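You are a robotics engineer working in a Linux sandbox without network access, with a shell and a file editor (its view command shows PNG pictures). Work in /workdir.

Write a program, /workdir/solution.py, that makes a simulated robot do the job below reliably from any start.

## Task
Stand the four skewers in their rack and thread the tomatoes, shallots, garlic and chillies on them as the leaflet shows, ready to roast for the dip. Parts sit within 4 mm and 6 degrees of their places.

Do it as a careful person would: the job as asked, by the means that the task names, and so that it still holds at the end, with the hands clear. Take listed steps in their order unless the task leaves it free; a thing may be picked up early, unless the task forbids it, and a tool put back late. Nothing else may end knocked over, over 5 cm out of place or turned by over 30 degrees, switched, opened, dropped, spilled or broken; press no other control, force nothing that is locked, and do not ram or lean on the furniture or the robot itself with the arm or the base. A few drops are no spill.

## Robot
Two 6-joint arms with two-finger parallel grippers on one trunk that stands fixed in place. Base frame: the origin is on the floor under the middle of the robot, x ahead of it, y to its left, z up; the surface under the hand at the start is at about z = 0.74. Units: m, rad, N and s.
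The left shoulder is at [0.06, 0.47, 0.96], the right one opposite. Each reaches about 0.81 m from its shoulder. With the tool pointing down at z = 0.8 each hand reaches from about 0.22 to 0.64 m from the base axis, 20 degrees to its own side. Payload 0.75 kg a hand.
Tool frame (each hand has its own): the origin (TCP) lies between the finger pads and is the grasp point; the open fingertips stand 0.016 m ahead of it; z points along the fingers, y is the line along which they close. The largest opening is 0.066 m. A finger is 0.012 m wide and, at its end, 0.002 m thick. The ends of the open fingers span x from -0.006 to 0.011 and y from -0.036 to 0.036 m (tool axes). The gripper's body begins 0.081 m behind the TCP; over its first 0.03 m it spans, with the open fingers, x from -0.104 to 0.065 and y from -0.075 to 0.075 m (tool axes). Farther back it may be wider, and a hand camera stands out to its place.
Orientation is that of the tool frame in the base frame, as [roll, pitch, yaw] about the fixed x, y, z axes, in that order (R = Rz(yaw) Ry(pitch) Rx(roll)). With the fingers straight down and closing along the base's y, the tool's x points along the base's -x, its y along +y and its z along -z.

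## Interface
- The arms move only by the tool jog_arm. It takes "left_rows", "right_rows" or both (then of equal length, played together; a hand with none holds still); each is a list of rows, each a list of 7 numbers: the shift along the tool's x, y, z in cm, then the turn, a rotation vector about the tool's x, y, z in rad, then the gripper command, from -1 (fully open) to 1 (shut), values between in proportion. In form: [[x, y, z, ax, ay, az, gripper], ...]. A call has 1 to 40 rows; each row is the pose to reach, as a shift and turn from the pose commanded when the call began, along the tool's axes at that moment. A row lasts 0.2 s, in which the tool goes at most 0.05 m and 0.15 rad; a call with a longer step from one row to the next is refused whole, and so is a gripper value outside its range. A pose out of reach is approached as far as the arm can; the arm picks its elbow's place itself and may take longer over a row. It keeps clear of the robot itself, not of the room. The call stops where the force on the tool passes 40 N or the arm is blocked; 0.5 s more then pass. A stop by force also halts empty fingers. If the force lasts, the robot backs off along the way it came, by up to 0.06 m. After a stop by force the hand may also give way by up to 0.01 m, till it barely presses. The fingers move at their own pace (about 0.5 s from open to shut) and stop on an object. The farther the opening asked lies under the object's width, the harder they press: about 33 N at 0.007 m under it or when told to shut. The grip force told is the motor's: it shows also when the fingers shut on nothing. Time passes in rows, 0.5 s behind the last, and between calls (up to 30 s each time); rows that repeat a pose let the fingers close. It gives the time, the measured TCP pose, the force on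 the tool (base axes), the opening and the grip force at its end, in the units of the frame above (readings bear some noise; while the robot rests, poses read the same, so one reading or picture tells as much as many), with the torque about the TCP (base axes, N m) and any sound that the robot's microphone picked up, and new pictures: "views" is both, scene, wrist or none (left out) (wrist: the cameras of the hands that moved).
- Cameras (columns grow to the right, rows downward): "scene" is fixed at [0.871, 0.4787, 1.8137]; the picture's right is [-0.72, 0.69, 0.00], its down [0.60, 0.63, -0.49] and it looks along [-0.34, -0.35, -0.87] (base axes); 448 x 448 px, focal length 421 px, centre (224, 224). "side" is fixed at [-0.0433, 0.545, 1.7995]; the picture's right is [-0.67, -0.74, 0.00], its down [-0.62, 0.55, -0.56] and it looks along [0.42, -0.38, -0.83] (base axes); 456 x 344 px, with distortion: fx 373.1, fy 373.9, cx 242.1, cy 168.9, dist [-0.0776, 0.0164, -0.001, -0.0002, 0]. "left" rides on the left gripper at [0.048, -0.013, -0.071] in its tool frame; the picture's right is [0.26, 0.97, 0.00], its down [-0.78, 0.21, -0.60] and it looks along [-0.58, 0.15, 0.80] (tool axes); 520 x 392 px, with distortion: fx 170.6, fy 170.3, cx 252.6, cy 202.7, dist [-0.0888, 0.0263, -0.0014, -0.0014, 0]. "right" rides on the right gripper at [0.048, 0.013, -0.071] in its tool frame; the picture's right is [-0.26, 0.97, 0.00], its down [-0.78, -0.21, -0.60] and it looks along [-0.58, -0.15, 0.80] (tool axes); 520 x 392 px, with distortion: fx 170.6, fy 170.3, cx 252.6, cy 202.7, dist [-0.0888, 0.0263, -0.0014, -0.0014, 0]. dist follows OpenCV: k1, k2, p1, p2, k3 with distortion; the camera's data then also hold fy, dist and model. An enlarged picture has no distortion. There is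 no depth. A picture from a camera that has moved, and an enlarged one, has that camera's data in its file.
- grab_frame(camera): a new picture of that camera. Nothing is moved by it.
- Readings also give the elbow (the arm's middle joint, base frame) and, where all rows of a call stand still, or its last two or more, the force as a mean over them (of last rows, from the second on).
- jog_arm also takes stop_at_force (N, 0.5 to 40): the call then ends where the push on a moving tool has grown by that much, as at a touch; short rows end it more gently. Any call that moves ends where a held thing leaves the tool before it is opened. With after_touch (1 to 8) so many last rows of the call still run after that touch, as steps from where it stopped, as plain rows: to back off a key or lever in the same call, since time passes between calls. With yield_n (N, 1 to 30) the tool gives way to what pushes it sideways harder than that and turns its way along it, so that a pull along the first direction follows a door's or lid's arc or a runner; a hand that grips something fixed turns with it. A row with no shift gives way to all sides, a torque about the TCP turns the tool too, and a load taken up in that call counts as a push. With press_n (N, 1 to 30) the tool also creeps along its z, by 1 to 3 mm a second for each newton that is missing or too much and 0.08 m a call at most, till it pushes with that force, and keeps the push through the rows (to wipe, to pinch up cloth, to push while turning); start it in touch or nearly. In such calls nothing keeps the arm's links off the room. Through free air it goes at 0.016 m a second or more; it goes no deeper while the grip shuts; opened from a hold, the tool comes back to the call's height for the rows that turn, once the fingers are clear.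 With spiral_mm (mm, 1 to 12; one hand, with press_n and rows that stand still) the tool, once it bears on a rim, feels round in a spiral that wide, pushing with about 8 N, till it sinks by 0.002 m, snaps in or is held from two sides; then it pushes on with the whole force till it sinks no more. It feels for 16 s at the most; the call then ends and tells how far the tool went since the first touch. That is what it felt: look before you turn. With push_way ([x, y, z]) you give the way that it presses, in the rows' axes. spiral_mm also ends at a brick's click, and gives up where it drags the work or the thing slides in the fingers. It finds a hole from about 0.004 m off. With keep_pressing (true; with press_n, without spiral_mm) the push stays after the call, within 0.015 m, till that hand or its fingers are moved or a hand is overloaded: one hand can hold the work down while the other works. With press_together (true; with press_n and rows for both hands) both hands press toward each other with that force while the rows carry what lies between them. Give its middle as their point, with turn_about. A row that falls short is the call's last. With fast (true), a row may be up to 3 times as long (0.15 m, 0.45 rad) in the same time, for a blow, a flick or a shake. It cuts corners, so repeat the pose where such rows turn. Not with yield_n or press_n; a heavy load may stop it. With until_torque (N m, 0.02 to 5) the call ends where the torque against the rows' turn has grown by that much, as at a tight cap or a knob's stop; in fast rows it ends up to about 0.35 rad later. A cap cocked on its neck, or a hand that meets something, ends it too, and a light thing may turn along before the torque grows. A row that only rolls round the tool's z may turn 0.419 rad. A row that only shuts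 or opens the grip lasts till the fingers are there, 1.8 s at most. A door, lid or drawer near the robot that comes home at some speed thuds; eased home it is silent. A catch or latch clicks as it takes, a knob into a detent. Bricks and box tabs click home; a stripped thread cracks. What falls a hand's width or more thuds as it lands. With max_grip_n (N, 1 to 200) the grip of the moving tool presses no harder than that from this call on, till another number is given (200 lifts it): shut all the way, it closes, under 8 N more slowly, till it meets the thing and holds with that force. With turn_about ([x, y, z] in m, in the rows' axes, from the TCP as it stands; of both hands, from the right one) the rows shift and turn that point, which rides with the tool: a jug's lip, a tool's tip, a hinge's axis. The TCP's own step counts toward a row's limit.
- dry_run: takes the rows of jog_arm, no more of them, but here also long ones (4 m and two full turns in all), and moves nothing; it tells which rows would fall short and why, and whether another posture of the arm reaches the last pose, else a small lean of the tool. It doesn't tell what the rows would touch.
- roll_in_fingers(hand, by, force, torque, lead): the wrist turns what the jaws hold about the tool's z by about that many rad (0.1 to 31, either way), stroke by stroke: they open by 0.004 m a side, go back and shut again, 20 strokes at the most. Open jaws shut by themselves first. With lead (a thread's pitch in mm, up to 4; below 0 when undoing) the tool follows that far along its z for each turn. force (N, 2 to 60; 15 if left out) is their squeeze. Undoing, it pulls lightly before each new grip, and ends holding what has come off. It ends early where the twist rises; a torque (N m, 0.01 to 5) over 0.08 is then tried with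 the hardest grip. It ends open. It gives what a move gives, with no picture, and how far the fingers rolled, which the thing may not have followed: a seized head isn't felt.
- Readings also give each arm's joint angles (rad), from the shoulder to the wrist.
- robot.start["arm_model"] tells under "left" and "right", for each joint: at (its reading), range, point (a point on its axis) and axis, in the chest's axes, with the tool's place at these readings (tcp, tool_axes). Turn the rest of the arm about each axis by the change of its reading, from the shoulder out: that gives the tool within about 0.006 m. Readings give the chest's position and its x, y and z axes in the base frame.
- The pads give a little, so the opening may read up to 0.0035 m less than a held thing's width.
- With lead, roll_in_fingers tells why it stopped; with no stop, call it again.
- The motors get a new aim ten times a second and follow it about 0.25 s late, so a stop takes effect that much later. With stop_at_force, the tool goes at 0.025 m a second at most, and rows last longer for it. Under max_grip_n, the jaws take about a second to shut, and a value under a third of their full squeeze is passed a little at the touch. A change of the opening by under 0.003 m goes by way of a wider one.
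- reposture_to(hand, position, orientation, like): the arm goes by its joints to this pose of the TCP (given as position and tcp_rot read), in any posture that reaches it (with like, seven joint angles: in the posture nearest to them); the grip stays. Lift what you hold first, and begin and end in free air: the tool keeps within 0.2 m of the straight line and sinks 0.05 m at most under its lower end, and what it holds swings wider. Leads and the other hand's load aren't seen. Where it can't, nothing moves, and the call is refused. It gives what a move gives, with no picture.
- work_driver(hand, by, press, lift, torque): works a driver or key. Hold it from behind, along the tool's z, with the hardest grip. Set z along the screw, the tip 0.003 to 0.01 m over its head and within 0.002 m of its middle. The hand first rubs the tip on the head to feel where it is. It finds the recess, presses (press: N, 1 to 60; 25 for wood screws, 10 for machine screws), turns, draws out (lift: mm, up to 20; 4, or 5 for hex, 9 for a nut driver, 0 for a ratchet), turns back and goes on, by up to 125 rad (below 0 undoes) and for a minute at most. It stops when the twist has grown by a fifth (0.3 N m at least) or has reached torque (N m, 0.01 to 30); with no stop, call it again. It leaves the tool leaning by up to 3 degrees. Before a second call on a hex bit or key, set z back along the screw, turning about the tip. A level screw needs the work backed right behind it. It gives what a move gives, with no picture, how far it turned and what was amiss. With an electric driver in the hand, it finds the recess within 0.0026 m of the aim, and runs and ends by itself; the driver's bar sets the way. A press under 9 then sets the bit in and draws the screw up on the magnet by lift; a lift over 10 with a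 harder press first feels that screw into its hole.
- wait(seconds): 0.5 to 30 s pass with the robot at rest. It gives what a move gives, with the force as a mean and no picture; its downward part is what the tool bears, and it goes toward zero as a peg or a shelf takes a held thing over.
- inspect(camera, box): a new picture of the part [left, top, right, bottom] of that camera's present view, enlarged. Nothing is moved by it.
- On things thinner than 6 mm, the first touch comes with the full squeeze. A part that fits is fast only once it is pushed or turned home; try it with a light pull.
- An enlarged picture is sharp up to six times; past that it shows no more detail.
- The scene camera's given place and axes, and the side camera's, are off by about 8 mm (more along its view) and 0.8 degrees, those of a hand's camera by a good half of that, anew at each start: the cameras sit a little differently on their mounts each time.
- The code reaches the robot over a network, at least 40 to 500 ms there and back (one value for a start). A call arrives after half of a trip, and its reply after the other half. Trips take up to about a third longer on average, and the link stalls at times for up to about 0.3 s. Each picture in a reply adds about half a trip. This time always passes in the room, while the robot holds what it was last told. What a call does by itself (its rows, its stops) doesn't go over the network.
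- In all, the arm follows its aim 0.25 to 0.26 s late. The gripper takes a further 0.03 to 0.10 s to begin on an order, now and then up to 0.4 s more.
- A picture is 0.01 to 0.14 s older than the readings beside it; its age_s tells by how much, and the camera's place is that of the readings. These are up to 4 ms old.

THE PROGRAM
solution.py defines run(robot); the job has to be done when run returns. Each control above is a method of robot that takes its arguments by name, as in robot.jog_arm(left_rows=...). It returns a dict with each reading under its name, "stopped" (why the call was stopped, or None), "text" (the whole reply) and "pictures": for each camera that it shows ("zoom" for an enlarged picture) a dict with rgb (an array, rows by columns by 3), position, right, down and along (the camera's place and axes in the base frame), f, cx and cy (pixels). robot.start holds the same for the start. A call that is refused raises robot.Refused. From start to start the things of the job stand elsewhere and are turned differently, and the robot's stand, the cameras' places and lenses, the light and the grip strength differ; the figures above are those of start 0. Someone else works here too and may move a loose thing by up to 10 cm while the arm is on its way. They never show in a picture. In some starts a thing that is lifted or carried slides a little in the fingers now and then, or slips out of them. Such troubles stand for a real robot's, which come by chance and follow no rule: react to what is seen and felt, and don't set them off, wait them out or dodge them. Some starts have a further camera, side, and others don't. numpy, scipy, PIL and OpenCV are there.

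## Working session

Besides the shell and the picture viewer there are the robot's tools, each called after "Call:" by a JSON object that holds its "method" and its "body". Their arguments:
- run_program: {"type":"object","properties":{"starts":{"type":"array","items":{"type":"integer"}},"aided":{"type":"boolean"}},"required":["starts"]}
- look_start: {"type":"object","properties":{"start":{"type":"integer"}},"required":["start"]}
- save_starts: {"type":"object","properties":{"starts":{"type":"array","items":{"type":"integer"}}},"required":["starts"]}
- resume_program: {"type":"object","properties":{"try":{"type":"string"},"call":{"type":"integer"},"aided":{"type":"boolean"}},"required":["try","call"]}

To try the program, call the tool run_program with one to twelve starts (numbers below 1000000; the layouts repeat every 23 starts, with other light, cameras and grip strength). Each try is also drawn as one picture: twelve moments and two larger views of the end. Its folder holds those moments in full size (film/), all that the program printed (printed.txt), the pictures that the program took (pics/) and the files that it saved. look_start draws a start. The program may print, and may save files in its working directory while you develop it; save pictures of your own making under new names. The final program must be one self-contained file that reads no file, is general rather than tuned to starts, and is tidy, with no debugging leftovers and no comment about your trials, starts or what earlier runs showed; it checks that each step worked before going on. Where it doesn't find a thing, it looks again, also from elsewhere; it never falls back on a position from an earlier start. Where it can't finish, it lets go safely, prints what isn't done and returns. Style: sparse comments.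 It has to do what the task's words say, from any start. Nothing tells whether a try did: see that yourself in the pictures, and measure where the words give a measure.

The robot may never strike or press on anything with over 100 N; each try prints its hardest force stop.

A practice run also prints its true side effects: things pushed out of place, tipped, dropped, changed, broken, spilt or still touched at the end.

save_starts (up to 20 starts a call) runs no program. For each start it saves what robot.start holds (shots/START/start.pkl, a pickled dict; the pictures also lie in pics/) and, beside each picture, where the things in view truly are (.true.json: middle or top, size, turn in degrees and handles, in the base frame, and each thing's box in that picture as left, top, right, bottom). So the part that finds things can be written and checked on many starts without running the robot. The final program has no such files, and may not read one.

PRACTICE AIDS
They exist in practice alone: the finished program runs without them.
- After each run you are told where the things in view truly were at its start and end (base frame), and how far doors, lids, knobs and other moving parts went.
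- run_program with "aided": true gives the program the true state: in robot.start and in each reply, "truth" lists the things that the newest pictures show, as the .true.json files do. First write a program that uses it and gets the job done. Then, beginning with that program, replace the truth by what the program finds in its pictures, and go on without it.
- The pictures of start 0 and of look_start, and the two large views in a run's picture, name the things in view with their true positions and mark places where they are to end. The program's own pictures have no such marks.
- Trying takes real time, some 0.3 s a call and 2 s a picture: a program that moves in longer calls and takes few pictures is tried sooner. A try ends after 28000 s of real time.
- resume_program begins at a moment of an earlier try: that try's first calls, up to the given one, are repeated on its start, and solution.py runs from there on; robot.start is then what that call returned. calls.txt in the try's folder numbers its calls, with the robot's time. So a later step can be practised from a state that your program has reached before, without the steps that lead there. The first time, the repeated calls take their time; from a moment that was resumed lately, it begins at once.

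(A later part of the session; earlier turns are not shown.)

```bash
cd /workdir && sed -n 400,760p parts/80_job.py
```

```text
        grip = pick_from(grips.pose, index)
        if not self.approach(arm, thing, grip, opening):
            return False
        pose = carry(thing.pose, grip)
        arm.opening = min(opening, WIDEST)
        arm.move(*lifted(pose, kind.half + 0.015))
        arm.settle(lifted(pose, kind.half + 0.015), 0.002, 0.006, tries=3)
        left = arm.lower(pose)
        if left > 0.004:
            raise Trouble('the fingers did not get down to the ' + kind.name)
        arm.set_opening(0, max_grip_n=kind.squeeze)
        note('  shut', left * 1000, arm.width * 1000, grips.width[index] * 1000, (arm.pose().point - pose.point) * 1000)  # dev
        if not kind.thinnest < arm.width < grips.width[index] + 0.003:
            raise Trouble('the fingers missed the ' + kind.name)
        if grips.nudge[index]:
            thing.pose = Pose(thing.point, rot(2, wrap(AZIMUTH[index], np.pi)) @ thing.pose.axes)
            self.release(arm)
            return False
        point, axes = carry(invert(arm.pose()), thing.pose)
        arm.holds(thing, Pose(point - [0, (point + kind.grip * axes[:, 2])[1], 0], axes))
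        if kind is not SKEWER:
            self.spot_grasp(arm)
        if thing.socket is None:
            self.rise(arm)
        else:
            arm.move(*lifted(arm.pose(), 0.004))
        return True

    def tool_for(self, arm, point, yaw):
        return carry(upright((point, yaw)), invert(arm.hold))

    def easiest_yaw(self, arm, goal):
        yaws = goal_yaws(arm.load.kind, goal)
        costs = goal_effort(self.scene, arm, arm.load, goal, self.tool_for(arm, goal.point, yaws), arm.width)
        return yaws[costs.argmin()], costs.min()

    def lay_down(self, arm, goal):
        self.travel(arm, lifted(self.tool_for(arm, goal.point, goal.yaw), HOVER))
        doubt = 0.004 * np.isinf(self.spot_load(arm))
        arm.lower(self.tool_for(arm, goal.point + doubt * UP, goal.yaw))
        self.release(arm)

    def set_upright(self, arm, side, keep_off):
        """Lays the load down turned so far that it stands, or topples, with that side up."""
        thing = arm.load
        pose = choose_righting(self.scene, self.arms, arm, side, keep_off)
        self.travel(arm, lifted(pose, HOVER))
        arm.lower(lifted(pose, 0.001))
        arm.holds(None, None)
        arm.set_opening(arm.width + 0.008)
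        falling = np.cross(thing.pose.axes @ side, UP)
        thing.pose = Pose(thing.point, expm(falling) @ thing.pose.axes)
        away = np.cross(falling, UP)
        arm.opening = min(arm.width + 0.02, WIDEST)
        arm.move(arm.pose().point - 0.025 * pose.axes[:, 2] + 0.01 * away, pose.axes, step=0.005)
        self.rise(arm)
        self.look_from_above(arm, thing.point, thing.point[2] + 0.07)
        self.spot(arm, thing)

    def aim(self, arm, end, point, yaw, tolerance):
        """Brings the load, upright, with its lower end to a point."""
        for attempt in range(5):
            changed = self.spot_load(arm)
            if np.isinf(changed):
                raise BadHold('the %s does not sit well in the fingers' % arm.load.kind.name)
            miss = arm.load.point + end * arm.load.pose.axes[:, 2] - point
            if attempt and changed < 0.001 and norm(miss[:2]) < tolerance and abs(miss[2]) < 0.005:
                note('  aimed', miss * 1000)  # dev
                return
            pose = self.tool_for(arm, point - end * UP, yaw)
            if arm.spare(*pose) < 0.05:
                raise BadHold('the %s cannot be brought upright' % arm.load.kind.name)
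            arm.settle(pose, 0.0012, 0.004, arm.hold.point + end * arm.hold.axes[:, 2])
        raise Trouble('the %s could not be lined up' % arm.load.kind.name)

    def enter(self, arm, height):
        """Lowers the load to a height and checks that nothing held it up."""
        pose = lifted(arm.pose(), height - arm.load.point[2])
        arm.move(*pose, step=0.005)
        if arm.pose().point[2] - pose.point[2] > 0.003:
            arm.move(*pose, step=0.005)
        changed = self.guard_shift(arm) if arm.load.kind is SKEWER else self.spot_load(arm)
        note('  entered', (arm.pose().point - pose.point) * 1000, changed * 1000)  # dev
        if changed > 0.0035:
            raise BadHold('the %s was pushed askew as it went in' % arm.load.kind.name)
        if arm.load.point[2] - height > 0.004:
            raise Trouble('the %s did not go in' % arm.load.kind.name)

    def stand_skewer(self, arm, socket):
        skewer, scene = arm.load, self.scene
        goal = self.goal(SKEWER, socket)
        yaw = self.easiest_yaw(arm, goal)[0]
        self.check_rack(arm, socket, lifted(self.tool_for(arm, goal.point, yaw), HOVER))
        self.travel(arm, lifted(self.tool_for(arm, scene.sockets()[socket], yaw), HOVER))
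        self.spot_rack([arm.look(), arm.look(scene.sockets()[socket] + 0.02 * UP, 0.12)])
        foot = scene.sockets()[socket]
        mouth = foot + (SOCKET_TOP - SEAT) * UP
        self.aim(arm, 0, mouth + 0.008 * UP, yaw, 0.002)
        self.enter(arm, mouth[2] - 0.011)
        left = arm.lower(self.tool_for(arm, foot, yaw))
        note('  stood', (skewer.point - foot) * 1000)  # dev
        if left > 0.008:
            raise Trouble('the skewer did not go home')
        self.release(arm)
        skewer.socket, skewer.pose = socket, Pose(foot, np.eye(3))
        self.review(arm, socket)

    def thread(self, arm, socket):
        kind = arm.load.kind
        goal = self.goal(kind, socket)
        yaw = self.easiest_yaw(arm, goal)[0]
        self.check_rack(arm, socket, lifted(self.tool_for(arm, goal.point, yaw), goal.lift))
        goal = self.goal(kind, socket)
        yaw += wrap(goal.yaw - yaw, kind.period or 1e-9)
        hover = lifted(self.tool_for(arm, goal.point, yaw), goal.lift)
        views = []
        for pose in sorted(asides(arm, hover), key=lambda pose: norm(pose.point - arm.pose().point)):
            self.travel(arm, pose)
            views.append(arm.look(goal.skewer.point + 0.125 * UP, 0.11))
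        foot = self.spot_skewer(views, socket)
        tip = tip_of(goal.skewer)
        arm.move(*self.tool_for(arm, tip + (kind.half + 0.014) * UP, yaw), step=0.012)
        self.aim(arm, -kind.half, tip + 0.007 * UP, yaw, 0.0015)
        self.enter(arm, tip[2] + kind.half - 0.014)
        self.seat(arm, socket, yaw, foot)

    def seat(self, arm, socket, yaw, foot=None):
        """Slides the load down its skewer, which that also sets upright."""
        piece = arm.load
        goal = self.goal(piece.kind, socket, foot)
        piece.socket = socket
        pose = self.tool_for(arm, goal.point, yaw)
        pose = lifted(pose, shortfall(goal, pose))
        arm.move(*lifted(pose, 0.005), step=0.01)
        arm.settle(lifted(pose, 0.004), 0.0012, 0.004, arm.hold.point, tries=3)
        left = arm.lower(pose)
        self.check_pierced(arm, goal.skewer)
        note('  down', shortfall(goal, self.tool_for(arm, goal.point, yaw)) * 1000, (arm.pose().point - pose.point) * 1000, np.degrees(logm(arm.pose().axes @ pose.axes.T)))  # dev
        if left > 0.006:
            raise Trouble('the %s did not slide down' % piece.kind.name)
        self.release(arm)
        piece.pose = upright((goal.point, yaw))
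        self.review(arm, socket)

    def draw_rack(self, drag):
        scene, arm, grip = self.scene, drag.arm, drag.grip
        self.travel(arm, lifted(carry(upright(scene.rack), grip), HOVER + 0.02), 0.05)
        self.spot_rack([arm.look()])
        if norm(scene.rack.point - drag.way[0].point) > 0.01 or abs(scene.rack.yaw - drag.way[0].yaw) > 0.1:
            return
        pose = carry(upright(scene.rack), grip)
        arm.move(*lifted(pose, 0.03))
        arm.settle(lifted(pose, 0.03), 0.002, 0.006, tries=3)
        arm.lower(pose)
        self.rack_seen = False
        arm.set_opening(0, max_grip_n=200)
        note('  rack grip', arm.side, grip.point, arm.width * 1000)  # dev
        if not 0.022 < arm.width < 0.032:
            raise Trouble('the fingers missed the rack')
        way = np.array([arm.joints(*carry(upright(place), grip)) for place in drag.way])
        try:
            arm.follow(np.linspace(way[:-1], way[1:], 3)[1:].swapaxes(0, 1).reshape(-1, 6))
            arm.follow([2 * way[-1] - arm.q])
        finally:
            point, axes = carry(arm.pose(), invert(grip))
            scene.shift_rack(Place(point, yaw_of(axes)))
        note('  drawn', (arm.pose().point - arm.pose(way[-1]).point) * 1000)  # dev
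        self.release(arm)


class Job(Cook):
    """The steps of the leaflet, in their order."""

    def __init__(self, robot):
        super().__init__(robot)
        self.refusal = robot.Refused
        self.errand = self.good_rack = None
        self.searches = 0
        self.unchecked = set(range(len(SOCKETS)))

    def fetch(self, thing, socket, keep_off=()):
        """Takes up a thing for a socket or, with no socket, to clear the rack's way."""
        thing.fetches += 1
        goal = None if socket is None else self.goal(thing.kind, socket)
        arm, index, opening, direct, cost = choose_grip(self.scene, self.arms, thing, goal, keep_off)
        note(thing.kind.name, thing.point, socket, arm.side, np.degrees([AZIMUTH[index], TILT[index]]), direct, cost, arm.reply['clock'])  # dev
        self.errand = Errand(socket, cost + 6 if direct else 0, keep_off, thing.next_up())
        if self.take(arm, thing, index, opening) and thing.socket is not None:
            yaw = yaw_of(thing.pose.axes)
            turn = wrap(goal.yaw - yaw, thing.kind.period or 1e-9)
            if direct and abs(turn) < rad(30):
                return self.seat(arm, socket, yaw + turn)
            self.rise(arm)
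            thing.socket = None

    def deliver(self, arm):
        kind = arm.load.kind
        socket, limit, keep_off, side = self.errand
        goal = None if socket is None else self.goal(kind, socket)
        self.errand = self.errand._replace(limit=limit - 1.5)
        if kind is SKEWER:
            costs = {k: self.easiest_yaw(arm, self.goal(kind, k))[1] + 5 * (k != socket) for k in self.open_sockets(kind)}
            self.stand_skewer(arm, min(costs, key=costs.get))
        elif arm.load.tipped:
            self.set_upright(arm, side, keep_off)
        elif goal and self.easiest_yaw(arm, goal)[1] < limit:
            self.thread(arm, socket)
        else:
            self.lay_down(arm, choose_stop(self.scene, self.arms, arm, goal, keep_off))

    def open_sockets(self, kind):
        return [k for k in range(len(SOCKETS)) if len(self.scene.stack(k)) == (SKEWER, *KINDS).index(kind)]

    def candidates(self, kind):
        return [t for t in self.scene.loose(kind) if t.fetches < MOST_FETCHES]

    def next_pair(self, kind):
        """The loose thing and the open socket to do next."""
        scene = self.scene
        sockets, things = self.open_sockets(kind), self.candidates(kind)
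        if any(t.tipped for t in things):
            return next(t for t in things if t.tipped), sockets[0]
        if kind is SKEWER:
            sockets = [max(sockets, key=lambda k: norm(scene.sockets()[k] - self.arms[1].base))]
        picks = np.array([[pick_effort(scene, arm, t)[0] for arm in self.arms] for t in things])
        puts = np.array([[put_effort(scene, arm, things[0], self.goal(kind, k)) for arm in self.arms] for k in sockets])
        costs = np.minimum((picks[:, None] + puts).min((2, 3)), np.minimum(picks.min((1, 2)), 99)[:, None] + 6)
        rows, columns = linear_sum_assignment(costs)
        best = costs[rows, columns].argmin()
        return things[rows[best]], sockets[columns[best]]

    def place_rack(self):
        """One step towards a rack that both arms can work at; False if it stands well."""
        rack, good = self.scene.rack, self.good_rack
        if good and norm(rack.point - good.point) + 0.1 * abs(rack.yaw - good.yaw) < 0.012:
            return False
        drag = choose_drag(self.scene, self.arms)
        if not drag:
            self.good_rack = rack
            return False
        note('rack', rack.point, np.degrees(rack.yaw), drag.way[-1].point, np.degrees(drag.way[-1].yaw), len(drag.blocking))  # dev
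        if drag.blocking:
            self.fetch(drag.blocking[0], None, drag.way)
        else:
            self.draw_rack(drag)
        return True

    def advance(self):
        """Does the next thing that is due; False when nothing is."""
        scene = self.scene
        lost = [t for t in scene.things if t.lost]
        askew = [t for t in scene.mounted() if t.askew and t.mendings < 3 and t is scene.stack(t.socket)[-1]]
        due = [kind for kind in (SKEWER, *KINDS) if self.open_sockets(kind)]
        at_hand = [kind for kind in due if self.candidates(kind)]
        if not self.scene_seen:
            self.take_stock()
        elif not self.rack_seen:
            self.search_rack()
        elif self.active and self.active.load:
            self.deliver(self.active)
        elif lost:
            self.search(lost[0])
        elif askew:
            askew[0].mendings += 1
            self.fetch(askew[0], askew[0].socket)
        elif due and due[0] not in at_hand and self.searches < 2:
            self.searches += 1
            self.scene_seen = False
        elif at_hand:
            if not self.place_rack():
                self.fetch(*self.next_pair(at_hand[0]))
        elif self.unchecked:
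            socket = self.unchecked.pop()
            if scene.stack(socket):
                self.review(self.nearest_arm(scene.sockets()[socket]), socket)
        else:
            return False
        return True

    def back_off(self):
        """Gets the hand clear after a mishap."""
        arm = self.active
        if not arm.load:
            arm.set_opening(max(arm.opening, arm.width + 0.014))
        self.rise(arm)
        if arm.load:
            arm.load.socket = None

    def work(self):
        mishaps, shaken, most = 0, False, 0
        for _ in range(MOST_STEPS):
            try:
                if shaken:
                    shaken = False
                    self.back_off()
                elif not self.scene:
                    self.survey(0.01 * (mishaps > 0) * heading(2.0 * mishaps))
                elif not self.advance():
                    return
            except (Trouble, self.refusal) as trouble:
                note('TROUBLE', trouble)  # dev
                mishaps += 1
                if mishaps > MOST_MISHAPS:
                    raise
                if isinstance(trouble, BadHold):
                    self.errand = self.errand._replace(limit=0)
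                if self.active:
                    self.active.shunned.append(self.active.q)
                    shaken = True
            # Postures in which something went wrong are shunned until the job has got further.
            if self.scene and len(self.scene.mounted()) > most:
                most = len(self.scene.mounted())
                for arm in self.arms:
                    arm.shunned.clear()

    def wind_up(self):
        """Puts down whatever is held and takes the hand away."""
        arm = self.active
        for _ in range(3):
            try:
                if arm.load:
                    self.lay_down(arm, choose_stop(self.scene, self.arms, arm, None))
                self.back_off()
                return self.park(arm)
            except (Trouble, self.refusal) as trouble:
                print('Could not clear the hand:', trouble)

    def left_undone(self):
        if not self.scene:
            return ['the things were not found']
        stacks = [self.scene.stack(socket) for socket in range(len(SOCKETS))]
        return (['place %d has no %s' % (k + 1, kind.name) for k, stack in enumerate(stacks)
                 for kind in (SKEWER, *KINDS)[len(stack):]]
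                + ['the %s at place %d is not seen to sit right' % (t.kind.name, t.socket + 1)
                   for stack in stacks for t in stack if t.askew or t.lost])

    def run(self):
        try:
            self.work()
        except Exception as error:
            print('Gave up:', repr(error))
            TEXT.append(_tb.format_exc())  # dev
        if self.active:
            self.wind_up()
        undone = self.left_undone()
        print('Not done: ' + '; '.join(undone) if undone else 'All four skewers are threaded.')
        print('troubles', sum('TROUBLE' in x for x in TEXT))  # dev


def run(robot):
    Job(robot).run()
```

```bash
cd /workdir && cat parts/40_models.py parts/41_shapes.py parts/42_fixtures.py parts/50_calib.py parts/55_layout.py
```

```text
TABLE = 0.740
PLATE = 0.005


def circle(radius, z, count=24):
    return radius * heading(np.arange(count) * 2 * np.pi / count) + z * UP


def globe(radii, heights, oval=1.0):
    return np.concatenate([circle(r, side * z, 28) for r, z in zip(radii, heights) for side in (1, -1)]) * [oval, 1 / oval, 1]


def loft(xs, ys, widths, heights, half):
    ring = circle(1, 0, 20)[:, [2, 0, 1]]
    points = np.concatenate([ring * [0, w, h] + [x, y, 0] for x, y, w, h in zip(xs, ys, widths, heights)])
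    return np.c_[points[:, :2], np.clip(points[:, 2], -half, half)]


def slab(length, width, low, high, corner=0.001):
    ring = circle(corner, 0, 16)
    ring = ring + np.sign(ring + [1e-9, 2e-9, 0]) * [length / 2 - corner, width / 2 - corner, 0]
    return np.r_[ring + low * UP, ring + high * UP]


def cylinder(radius, low, high):
    return np.r_[circle(radius, low), circle(radius, high)]


def lattice(*ranges):
    return np.stack(np.meshgrid(*ranges, indexing='ij'), -1).reshape(-1, len(ranges))


class Kind:
    """A vegetable, in mm from the middle of its hole. Its heading repeats after period;
    patch and slender bound its look from afar; fussy is how ill it takes a grip askew;
    beads (x, y, z, radius) stand for its bulk."""
    squeeze, grip = 12, 0.0

    def __init__(self, name, colour, period, patch, slender, fussy, points, beads, stem=None, soft=0.0):
        self.name, self.colour, self.period, self.fussy = name, colour, period, fussy
        self.patch, self.slender, self.soft = patch, slender, soft
        self.pointed = period > np.pi
        self.points, self.beads = points / 1000, np.array(beads) / 1000
        self.hulls = [self.points]
        self.half = self.points[:, 2].max()
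        self.reach = norm(self.points[:, :2]).max()
        self.thinnest = 1.4 * self.half
        self.parts = [Part(self.points, colour, 60)] + [
            Part(circle(0.0048, side * (self.half - 0.0003)), None, 20, facing=side * UP) for side in (1, -1)]
        if stem is not None:
            self.parts[0] = self.parts[0]._replace(behind=stem / 1000)
            self.parts.append(Part(stem / 1000, is_green, 20, self.points))

    def held(self, hold):
        """Its parts as they look when the fingers squeeze it."""
        squash = np.eye(3) + self.soft * (0.5 * np.outer(UP, UP) - np.outer(hold.axes[1], hold.axes[1]))
        return [part._replace(points=part.points @ squash) for part in self.parts]


TOMATO = Kind('tomato', is_red, 0, (14.5, 22.5), (1, 1.3), 0, globe(
    [20, 19.7, 18.5, 16.6, 13.5, 9.1], [1, 3.9, 7.6, 11.1, 14.1, 16.5]), [[0, 0, 0, 20]], soft=0.07)
SHALLOT = Kind('shallot', is_purple, np.pi, (9, 16), (1, 1.5), 0.8, globe(
    [14.7, 14.4, 13.4, 11.7, 9.45, 6.4], [0.5, 3.2, 6.25, 9.05, 11.5, 13.5], 1.05), [[0, 0, 0, 15.5]], soft=0.02)
GARLIC = Kind('garlic', is_cream, 2 * np.pi, (7.5, 13.5), (1, 2.1), 7, loft(
    [-16.7, -15.3, -12.9, -9.8, -6.1, -2.1, 2.1, 6.2, 9.9, 13.0, 15.3, 16.7],
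    [3.9, 3.3, 2.3, 1.4, 0.4, 0.1, -0.2, 0.5, 1.0, 2.0, 3.1, 3.8],
    [2.0, 4.4, 6.6, 8.3, 9.3, 10.1, 9.8, 8.9, 6.1, 4.0, 2.2, 0.9],
    [2.4, 5.1, 7.5, 9.8, 11.4, 12.5, 12.8, 10.4, 7.3, 4.8, 2.7, 1.2], 8.5),
    [[0, 0, 0, 10], [-8, 1, 0, 9], [7, 1, 0, 7.5], [13, 2.5, 0, 4]])
CHILLI = Kind('chilli', is_red, 2 * np.pi, (8, 15.5), (1.45, 4.6), 10, loft(
    [-27.3, -24.9, -21.0, -16.0, -9.7, -3.0, 4.0, 10.9, 17.0, 22.3, 26.2, 28.6],
    [3.4, 3.4, 2.5, 1.5, 0.5, 0.0, 0.0, 0.2, 1.1, 1.9, 2.8, 3.3],
    [1.8, 3.9, 5.5, 6.6, 7.4, 7.9, 7.9, 6.8, 4.9, 3.0, 1.5, 0.5],
    [3.9, 5.7, 7.6, 9.8, 11.3, 12.5, 13.0, 10.3, 6.6, 4.3, 2.0, 0.5], 8.0),
    [[0, 0, 0, 8], [-8, 0.5, 0, 8], [8, 0, 0, 7.5], [-16, 1.5, 0, 7], [16, 1, 0, 5.5], [-23, 3, 0, 5.5],
     [24, 2.5, 0, 4], [-29, 5, 0, 4], [-34, 8, 0, 3]], loft([-26, -35.6], [3.8, 9], [4, 1.6], [4.6, 1.7], 8))
KINDS = TOMATO, SHALLOT, GARLIC, CHILLI

RACK_SIZE, TRAY_SIZE, HOLDER_SIZE, LEAFLET = np.array([[0.29, 0.09], [0.34, 0.26], [0.22, 0.036], [0.3, 0.42]])
RACK_RIM, TRAY_RIM, HOLDER_TOP, SOCKET_TOP, SEAT = 0.0105, 0.012, 0.024, 0.032, 0.008
SOCKETS = np.array([-1.5, -0.5, 0.5, 1.5])[:, None] * [0.07, 0, 0]
SLOTS = np.array([-1.5, -0.5, 0.5, 1.5])[:, None] * [0.06, 0, 0]
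TIP_ANGLE = rad(70)
RACK_PLATE = Part(slab(*RACK_SIZE, 0.001, RACK_RIM), is_darker, 120)
RACK_RINGS = [Part(circle(radius, SOCKET_TOP) + socket, None, 24) for socket in SOCKETS for radius in (0.0145, 0.009)]


class Skewer:
    """The kind of the skewers, from the end of the handle."""
    name, period, pointed, fussy, squeeze, half, reach = 'skewer', 0, False, 0, 200, 0.012, 0.012
    length, guard, grip, thinnest = 0.162, 0.0503, 0.078, 0.0008
    points = cylinder(0.002, guard, length)
    hulls = [points, cylinder(0.007, 0.024, guard), circle(0.0122, guard)]
    beads = np.array([[0, 0, z, 0.007] for z in (0.007, 0.018, 0.03)] + [[0, 0, 0.047, 0.012]]
                     + [[0, 0, z, 0.003] for z in np.linspace(0.063, 0.159, 13)])
    disc = cylinder(0.0122, guard - 0.0025, guard)
    parts = [Part(cylinder(0.007, 0.0026, guard - 0.003), is_brown, 60, disc), Part(circle(0.0122, guard), is_grey, 30),
             Part(np.r_[cylinder(0.002, guard + 0.004, length - 0.0103), circle(0.0003, length)], None, 80)]

    def held(self, hold):
        return self.parts[:2]


SKEWER = Skewer()


Sighting = namedtuple('Sighting', 'view kind ray noise')
ERROR_SIZES = np.r_[[0.025] * 6, [0.005] * 3, [0.004] * 3, [0.007] * 3]


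def on_table(point):
    return 0.2 < point[0] < 0.83 and -0.62 < point[1] < 0.8


def sightings(view, kinds=KINDS):
    found = []
    for colour in dict.fromkeys(kind.colour for kind in kinds):
        for ray, radius, slender, yellow in blobs(view, colour):
            for kind in kinds:
                point = view.at_height(ray, TABLE + kind.half + PLATE / 2)
                far = norm(point - view.point)
                if (kind.colour is colour and far < 0.75 and on_table(point)
                        and kind.patch[0] < 1000 * radius * far < kind.patch[1]
                        and kind.slender[0] <= slender < kind.slender[1]):
                    found.append(Sighting(view, kind, ray, 0.001 + 0.002 * far + 0.1 * kind.reach * kind.pointed))
    return found


def ground(sighting):
    return sighting.view.at_height(sighting.ray, TABLE + sighting.kind.half + PLATE / 2)


def cluster(seen, points, radius, least=3):
    """Groups the sightings of one thing, nearest views first."""
    groups = []
    for k in np.argsort([norm(p - s.view.point) for s, p in zip(seen, points)]):
        s, point = seen[k], points[k]
        gaps = [norm(np.mean(points[g[:4]], 0) - point)
                if seen[g[0]].kind is s.kind and all(seen[j].view is not s.view for j in g) else 1
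                for g in groups]
        if gaps and min(gaps) < radius * max(1, norm(point - s.view.point) / 0.35):
            groups[np.argmin(gaps)].append(k)
        else:
            groups.append([k])
    return [[seen[k] for k in g] for g in groups if len(g) >= least]


def adjust(arms, groups, tips, heights=None):
    """Bundle adjustment of the arms' errors and the things' places; returns the places."""
    seen = [s for g in groups for s in g]
    thing = np.repeat(np.arange(len(groups)), [len(g) for g in groups])
    rays, noise = np.array([s.ray for s in seen]), np.array([s.noise for s in seen])
    joints = np.array([s.view.q for s in seen])
    mine = [np.array([s.view.arm is arm for s in seen]) for arm in arms]
    start = np.array([np.median([ground(s) for s in g], 0) for g in groups])
    leeway = np.tile([0.05, 0.05, 0.004], (len(groups), 1))
    for k, height in enumerate(heights or []):
        if height:
            start[k, 2], leeway[k, 2] = height, 0.0005

    def misfits(x):
        places = start + x[15 * len(arms):].reshape(-1, 3) * leeway
        local, extra = np.zeros(rays.shape), []
        for k, arm in enumerate(arms):
            arm.errors = x[15 * k:15 * k + 15] * ERROR_SIZES
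            point, axes = arm.pose(joints[mine[k]])
            eye, eye_axes = arm.eye()
            local[mine[k]] = (np.einsum('ki,kij->kj', places[thing[mine[k]]] - point, axes) - eye) @ eye_axes
            for corner, ray in tips[arm]:
                extra.extend(np.cross((corner - eye) @ eye_axes, ray) / 0.0002)
        return places, np.cross(local, rays), extra

    def residuals(x):
        _, gaps, extra = misfits(x)
        gaps = gaps / noise[:, None]
        size = norm(gaps)[:, None] + 1e-9
        return np.r_[(gaps * np.sqrt(4 * np.log1p(size ** 2 / 4)) / size).ravel(), extra, x]

    first = np.r_[np.concatenate([arm.errors / ERROR_SIZES for arm in arms]), np.zeros(start.size)]
    places = misfits(least_squares(residuals, first, ftol=1e-4, max_nfev=25).x)[0]
    for view in {s.view for s in seen}:
        view.place()
    return places


def fingertips(views):
    """The fingertips' upper corners: where they are on the tool and in which direction they are seen."""
    view = views[0]
    light = cv2.GaussianBlur(np.max([v.rgb.max(-1) for v in views], 0).astype(np.float32), (0, 0), 0.7)
    dark = (light < np.mean(np.percentile(light, [3, 40]))).astype(np.uint8)
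    dark = cv2.morphologyEx(dark, cv2.MORPH_OPEN, np.ones((2, 2), np.uint8), anchor=(0, 0))
    pixels = np.argwhere(dark)[:, ::-1]
    found = []
    for side in (1, -1):
        corner = FINGERTIP + [0, side * view.width / 2, 0]
        expected, outward = view.project(view.tool[0] + np.array([corner, corner + [0.004, -0.002 * side, 0]])
                                         @ view.tool[1].T)
        near = pixels[norm(pixels - expected) < 0.2 * view.focal[0]]
        if len(near) > 50:
            height = near @ unit(outward - expected)
            found.append((corner, view.rays(near[height > height.max() - 1].mean(0))[0]))
    return found


def grey_point(views):
    rgb = np.array([view.smooth[:200:4, ::4] for view in views])
    a, b = chroma(rgb, (0, 0))
    grey = (rgb[..., 1] > 70) & (rgb.max(-1) < 245) & (np.hypot(a, b) < 0.2)
    return np.array([np.median(a[grey]), np.median(b[grey])])


def fit_piece(views, kind, point, yaw, sigma):
    """Best fit of an upright vegetable; tries all headings if yaw is None."""
    parts = kind.parts[:1]
    if yaw is None and kind.period:
        starts = np.arange(0, kind.period, np.pi / 4)
        fits = [fit(views, parts, point, rot(2, a), np.r_[sigma[:5], 0.25, sigma[6:]], 2) for a in starts]
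        best = max(fits, key=lambda f: f.score)
        return fit(views, parts, best.point, best.axes, np.r_[sigma[:5], 0.1, sigma[6:]])
    return fit(views, parts, point, rot(2, yaw or 0.0), sigma)


def fit_tipped(views, kind, point):
    """Best fit of a vegetable that may lie any way."""
    rolls = (0, 90, 180, 270) if kind.pointed else (15, 40, 65, 90)
    yaw, roll = rad(lattice(np.arange(0, 360, 30), rolls)).T
    fits = [fit(views, kind.parts, point, axes, [0.003, 0.003, 0.004, 0.14, 0.14, 0.17], 2)
            for axes in rot(2, yaw) @ rot(0, roll)]
    fits = [fit(views, kind.parts, *f[:2], [0.001] * 3 + [0.1] * 3 + [0.01], 4)
            for f in sorted(fits, key=lambda f: -f.score)[:8]]
    best = max(fits, key=lambda f: f.score * f.count ** 0.1)
    return best._replace(axes=best.axes @ rot(0, np.pi * (best.axes[2, 2] < 0 and not kind.pointed)))


def calibrate(arms, views, tips):
    """Learns the arms' errors from the vegetables seen in many postures; returns their sightings."""
    seen = {arm: [s for view in views[arm] for s in sightings(view)] for arm in arms}
    maps = []
    for arm in arms:
        for radius in (0.03, 0.02, 0.01):
            groups = cluster(seen[arm], np.array([ground(s) for s in seen[arm]]), radius)
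            if len(groups) < 4:
                raise Trouble('too few vegetables seen to check the arms by')
            places = adjust([arm], groups, tips)
        maps.append([(g[0].kind, p) for g, p in zip(groups, places)])
    shifts = np.array([p - o for kind, p in maps[0] for other, o in maps[1] if kind is other and norm(p - o) < 0.1])
    shift = shifts[np.argmax(np.exp(-(norm(shifts - shifts[:, None]) / 0.015) ** 2).sum(1))]
    both = seen[arms[0]] + seen[arms[1]]
    for radius in (0.018, 0.008):
        points = np.array([ground(s) + shift * (s.view.arm is arms[1]) for s in both])
        groups, shift = cluster(both, points, radius), 0
        places = adjust(arms, groups, tips)
    exact = []
    for group, place in zip(groups, places):
        kind = group[0].kind
        near = sorted(group, key=lambda s: norm(s.view.point - place))[:5]
        whole = fit_piece([s.view for s in near], kind, place, None, [0.003] * 3 + [0.01] * 3)
        rays = []
        for s in group:
            own = fit([s.view], kind.parts[:1], whole.point, whole.axes, [0.0015] * 3 + [0.002] * 3, 2)
            local = (own.point - s.view.point) @ s.view.axes
            if own.score > 0.7 and own.count > 50:
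                rays.append(Sighting(s.view, kind, unit(local), 0.00015 + 0.0006 * norm(local)))
        if len(rays) >= 2:
            exact.append(rays)
    return exact


CELL = 0.003
GRID = np.stack(np.meshgrid(np.arange(0.15, 0.85, CELL), np.arange(-0.65, 0.85, CELL), [0.0], indexing='ij'), -1)[:, :, 0]
Place = namedtuple('Place', 'point yaw')


def plan_view(views, height, feature):
    """A map of some feature of the pictures, as it lies at that height."""
    points = GRID + height * UP
    total, weights = np.zeros((2,) + GRID.shape[:2])
    for view in views:
        weight = view.sees(points) * (view.point[2] - height) ** 2 / norm(points - view.point) ** 6
        weight *= (points - view.point) @ view.axes[:, 2] > 0.03
        rgb = view.sample(view.project(points))
        total += weight * feature(*chroma(rgb, view.arm.white), rgb.mean(-1) / np.median(view.rgb[:200]))
        weights += weight
    return (total / (weights + 1e-3)).astype(np.float32)


def match(image, template, angles, allowed=True):
    """Where a template, given as a function of its own x and y, fits a map best."""
    steps = np.arange(-75, 76) * CELL
    offsets = np.stack(np.meshgrid(steps, steps, [0.0], indexing='ij'), -1)[:, :, 0]
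    best = -np.inf, None
    for angle in angles:
        kernel = template((offsets @ rot(2, angle))[..., :2]).astype(np.float32)
        scores = cv2.filter2D(image, -1, kernel, borderType=cv2.BORDER_CONSTANT) * allowed
        if scores.max() > best[0]:
            best = scores.max(), Place(GRID[np.unravel_index(scores.argmax(), scores.shape)] + TABLE * UP, angle)
    return best


def outside(points, size):
    """Distance of points outside a centred rectangle; negative within."""
    gaps = np.abs(points[..., :2]) - size / 2
    return norm(np.maximum(gaps, 0)) + np.minimum(gaps.max(-1), 0)


def band(size, inner, outer):
    def template(points):
        gap = outside(points, size)
        plus = (gap > inner[0]) & (gap <= inner[1])
        minus = (gap > outer[0]) & (gap <= outer[1]) & ~plus
        return plus / plus.sum() - minus / minus.sum()
    return template


def beyond(place, size, points):
    return outside((points - place.point) @ rot(2, place.yaw), size)


def find_rack(views):
    dark = plan_view(views, TABLE + RACK_RIM / 2, lambda a, b, light: ramp(light, 0.6, 0.4) * is_grey(a, b, light))
    score, place = match(dark, band(RACK_SIZE, (-0.05, 0), (0, 0.02)), rad(np.arange(0, 180, 3)))
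    result = fit(views, [RACK_PLATE], place.point, rot(2, place.yaw), [0.004, 0.004, 0.001, 0.002, 0.002, 0.03])
    if score < 0.4 or result.score < 0.4:
        raise Trouble('the rack was not found')
    return Place(result.point, yaw_of(result.axes))


def find_trays(views):
    """The wooden board and the steel tray."""
    def lines(a, b, light):
        return np.minimum(norm(np.stack(np.gradient(np.log(light + 0.1)), -1)), 0.1) * 10

    angles = rad(np.arange(-90, 90, 2))
    wood = plan_view(views, TABLE + TRAY_RIM / 2, is_wood)
    score, board = match(wood, band(TRAY_SIZE, (-0.05, 0), (0, 0.02)), angles)
    edges = plan_view(views, TABLE + TRAY_RIM / 2, lines)
    clear = beyond(board, TRAY_SIZE, GRID) > 0.12
    other, tray = match(edges, band(TRAY_SIZE, (-0.009, 0.001), (-0.03, 0.015)), angles, clear)
    if score < 0.4 or other < 0.12:
        raise Trouble('the board or the tray was not found')
    return board, tray


def find_holder(views, board):
    """The skewers' holder, by their grey guards against the wood."""
    def guards(points):
        gaps = norm(points[..., None, :] - SLOTS[:, :2]).min(-1)
        return (gaps < 0.011) / (gaps < 0.011).sum() - 0.5 * (gaps < 0.024) / (gaps < 0.024).sum()

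    grey = plan_view(views, TABLE + PLATE + SKEWER.guard, lambda a, b, light: is_grey(a, b, light) * ramp(light, 0.4, 0.6))
    angles = board.yaw + np.pi / 2 + rad(np.arange(-12, 13, 2))
    score, holder = match(grey, guards, angles, beyond(board, TRAY_SIZE, GRID) < -0.06)
    if score < 0.1:
        raise Trouble('the skewers were not found')
    return holder


def find_leaflet(views):
    """The middle of the leaflet's foot, by its white lower margin."""
    def margin(points):
        along = np.abs(points[..., 1]) < LEAFLET[1] / 2
        plus = along & (np.abs(points[..., 0] - 0.009) < 0.009)
        minus = ~plus & (outside(points - [0.009, 0], np.array([0.018, LEAFLET[1]])) < 0.02) & (points[..., 0] < 0.018)
        return plus / plus.sum() - minus / minus.sum()

    paper = plan_view(views, TABLE, lambda a, b, light: np.log(np.maximum(light, 0.95)))
    return match(paper, margin, rad(np.arange(-24, 25, 2)), (GRID[..., 0] > 0.6) & (np.abs(GRID[..., 1]) < 0.35))[1]
```

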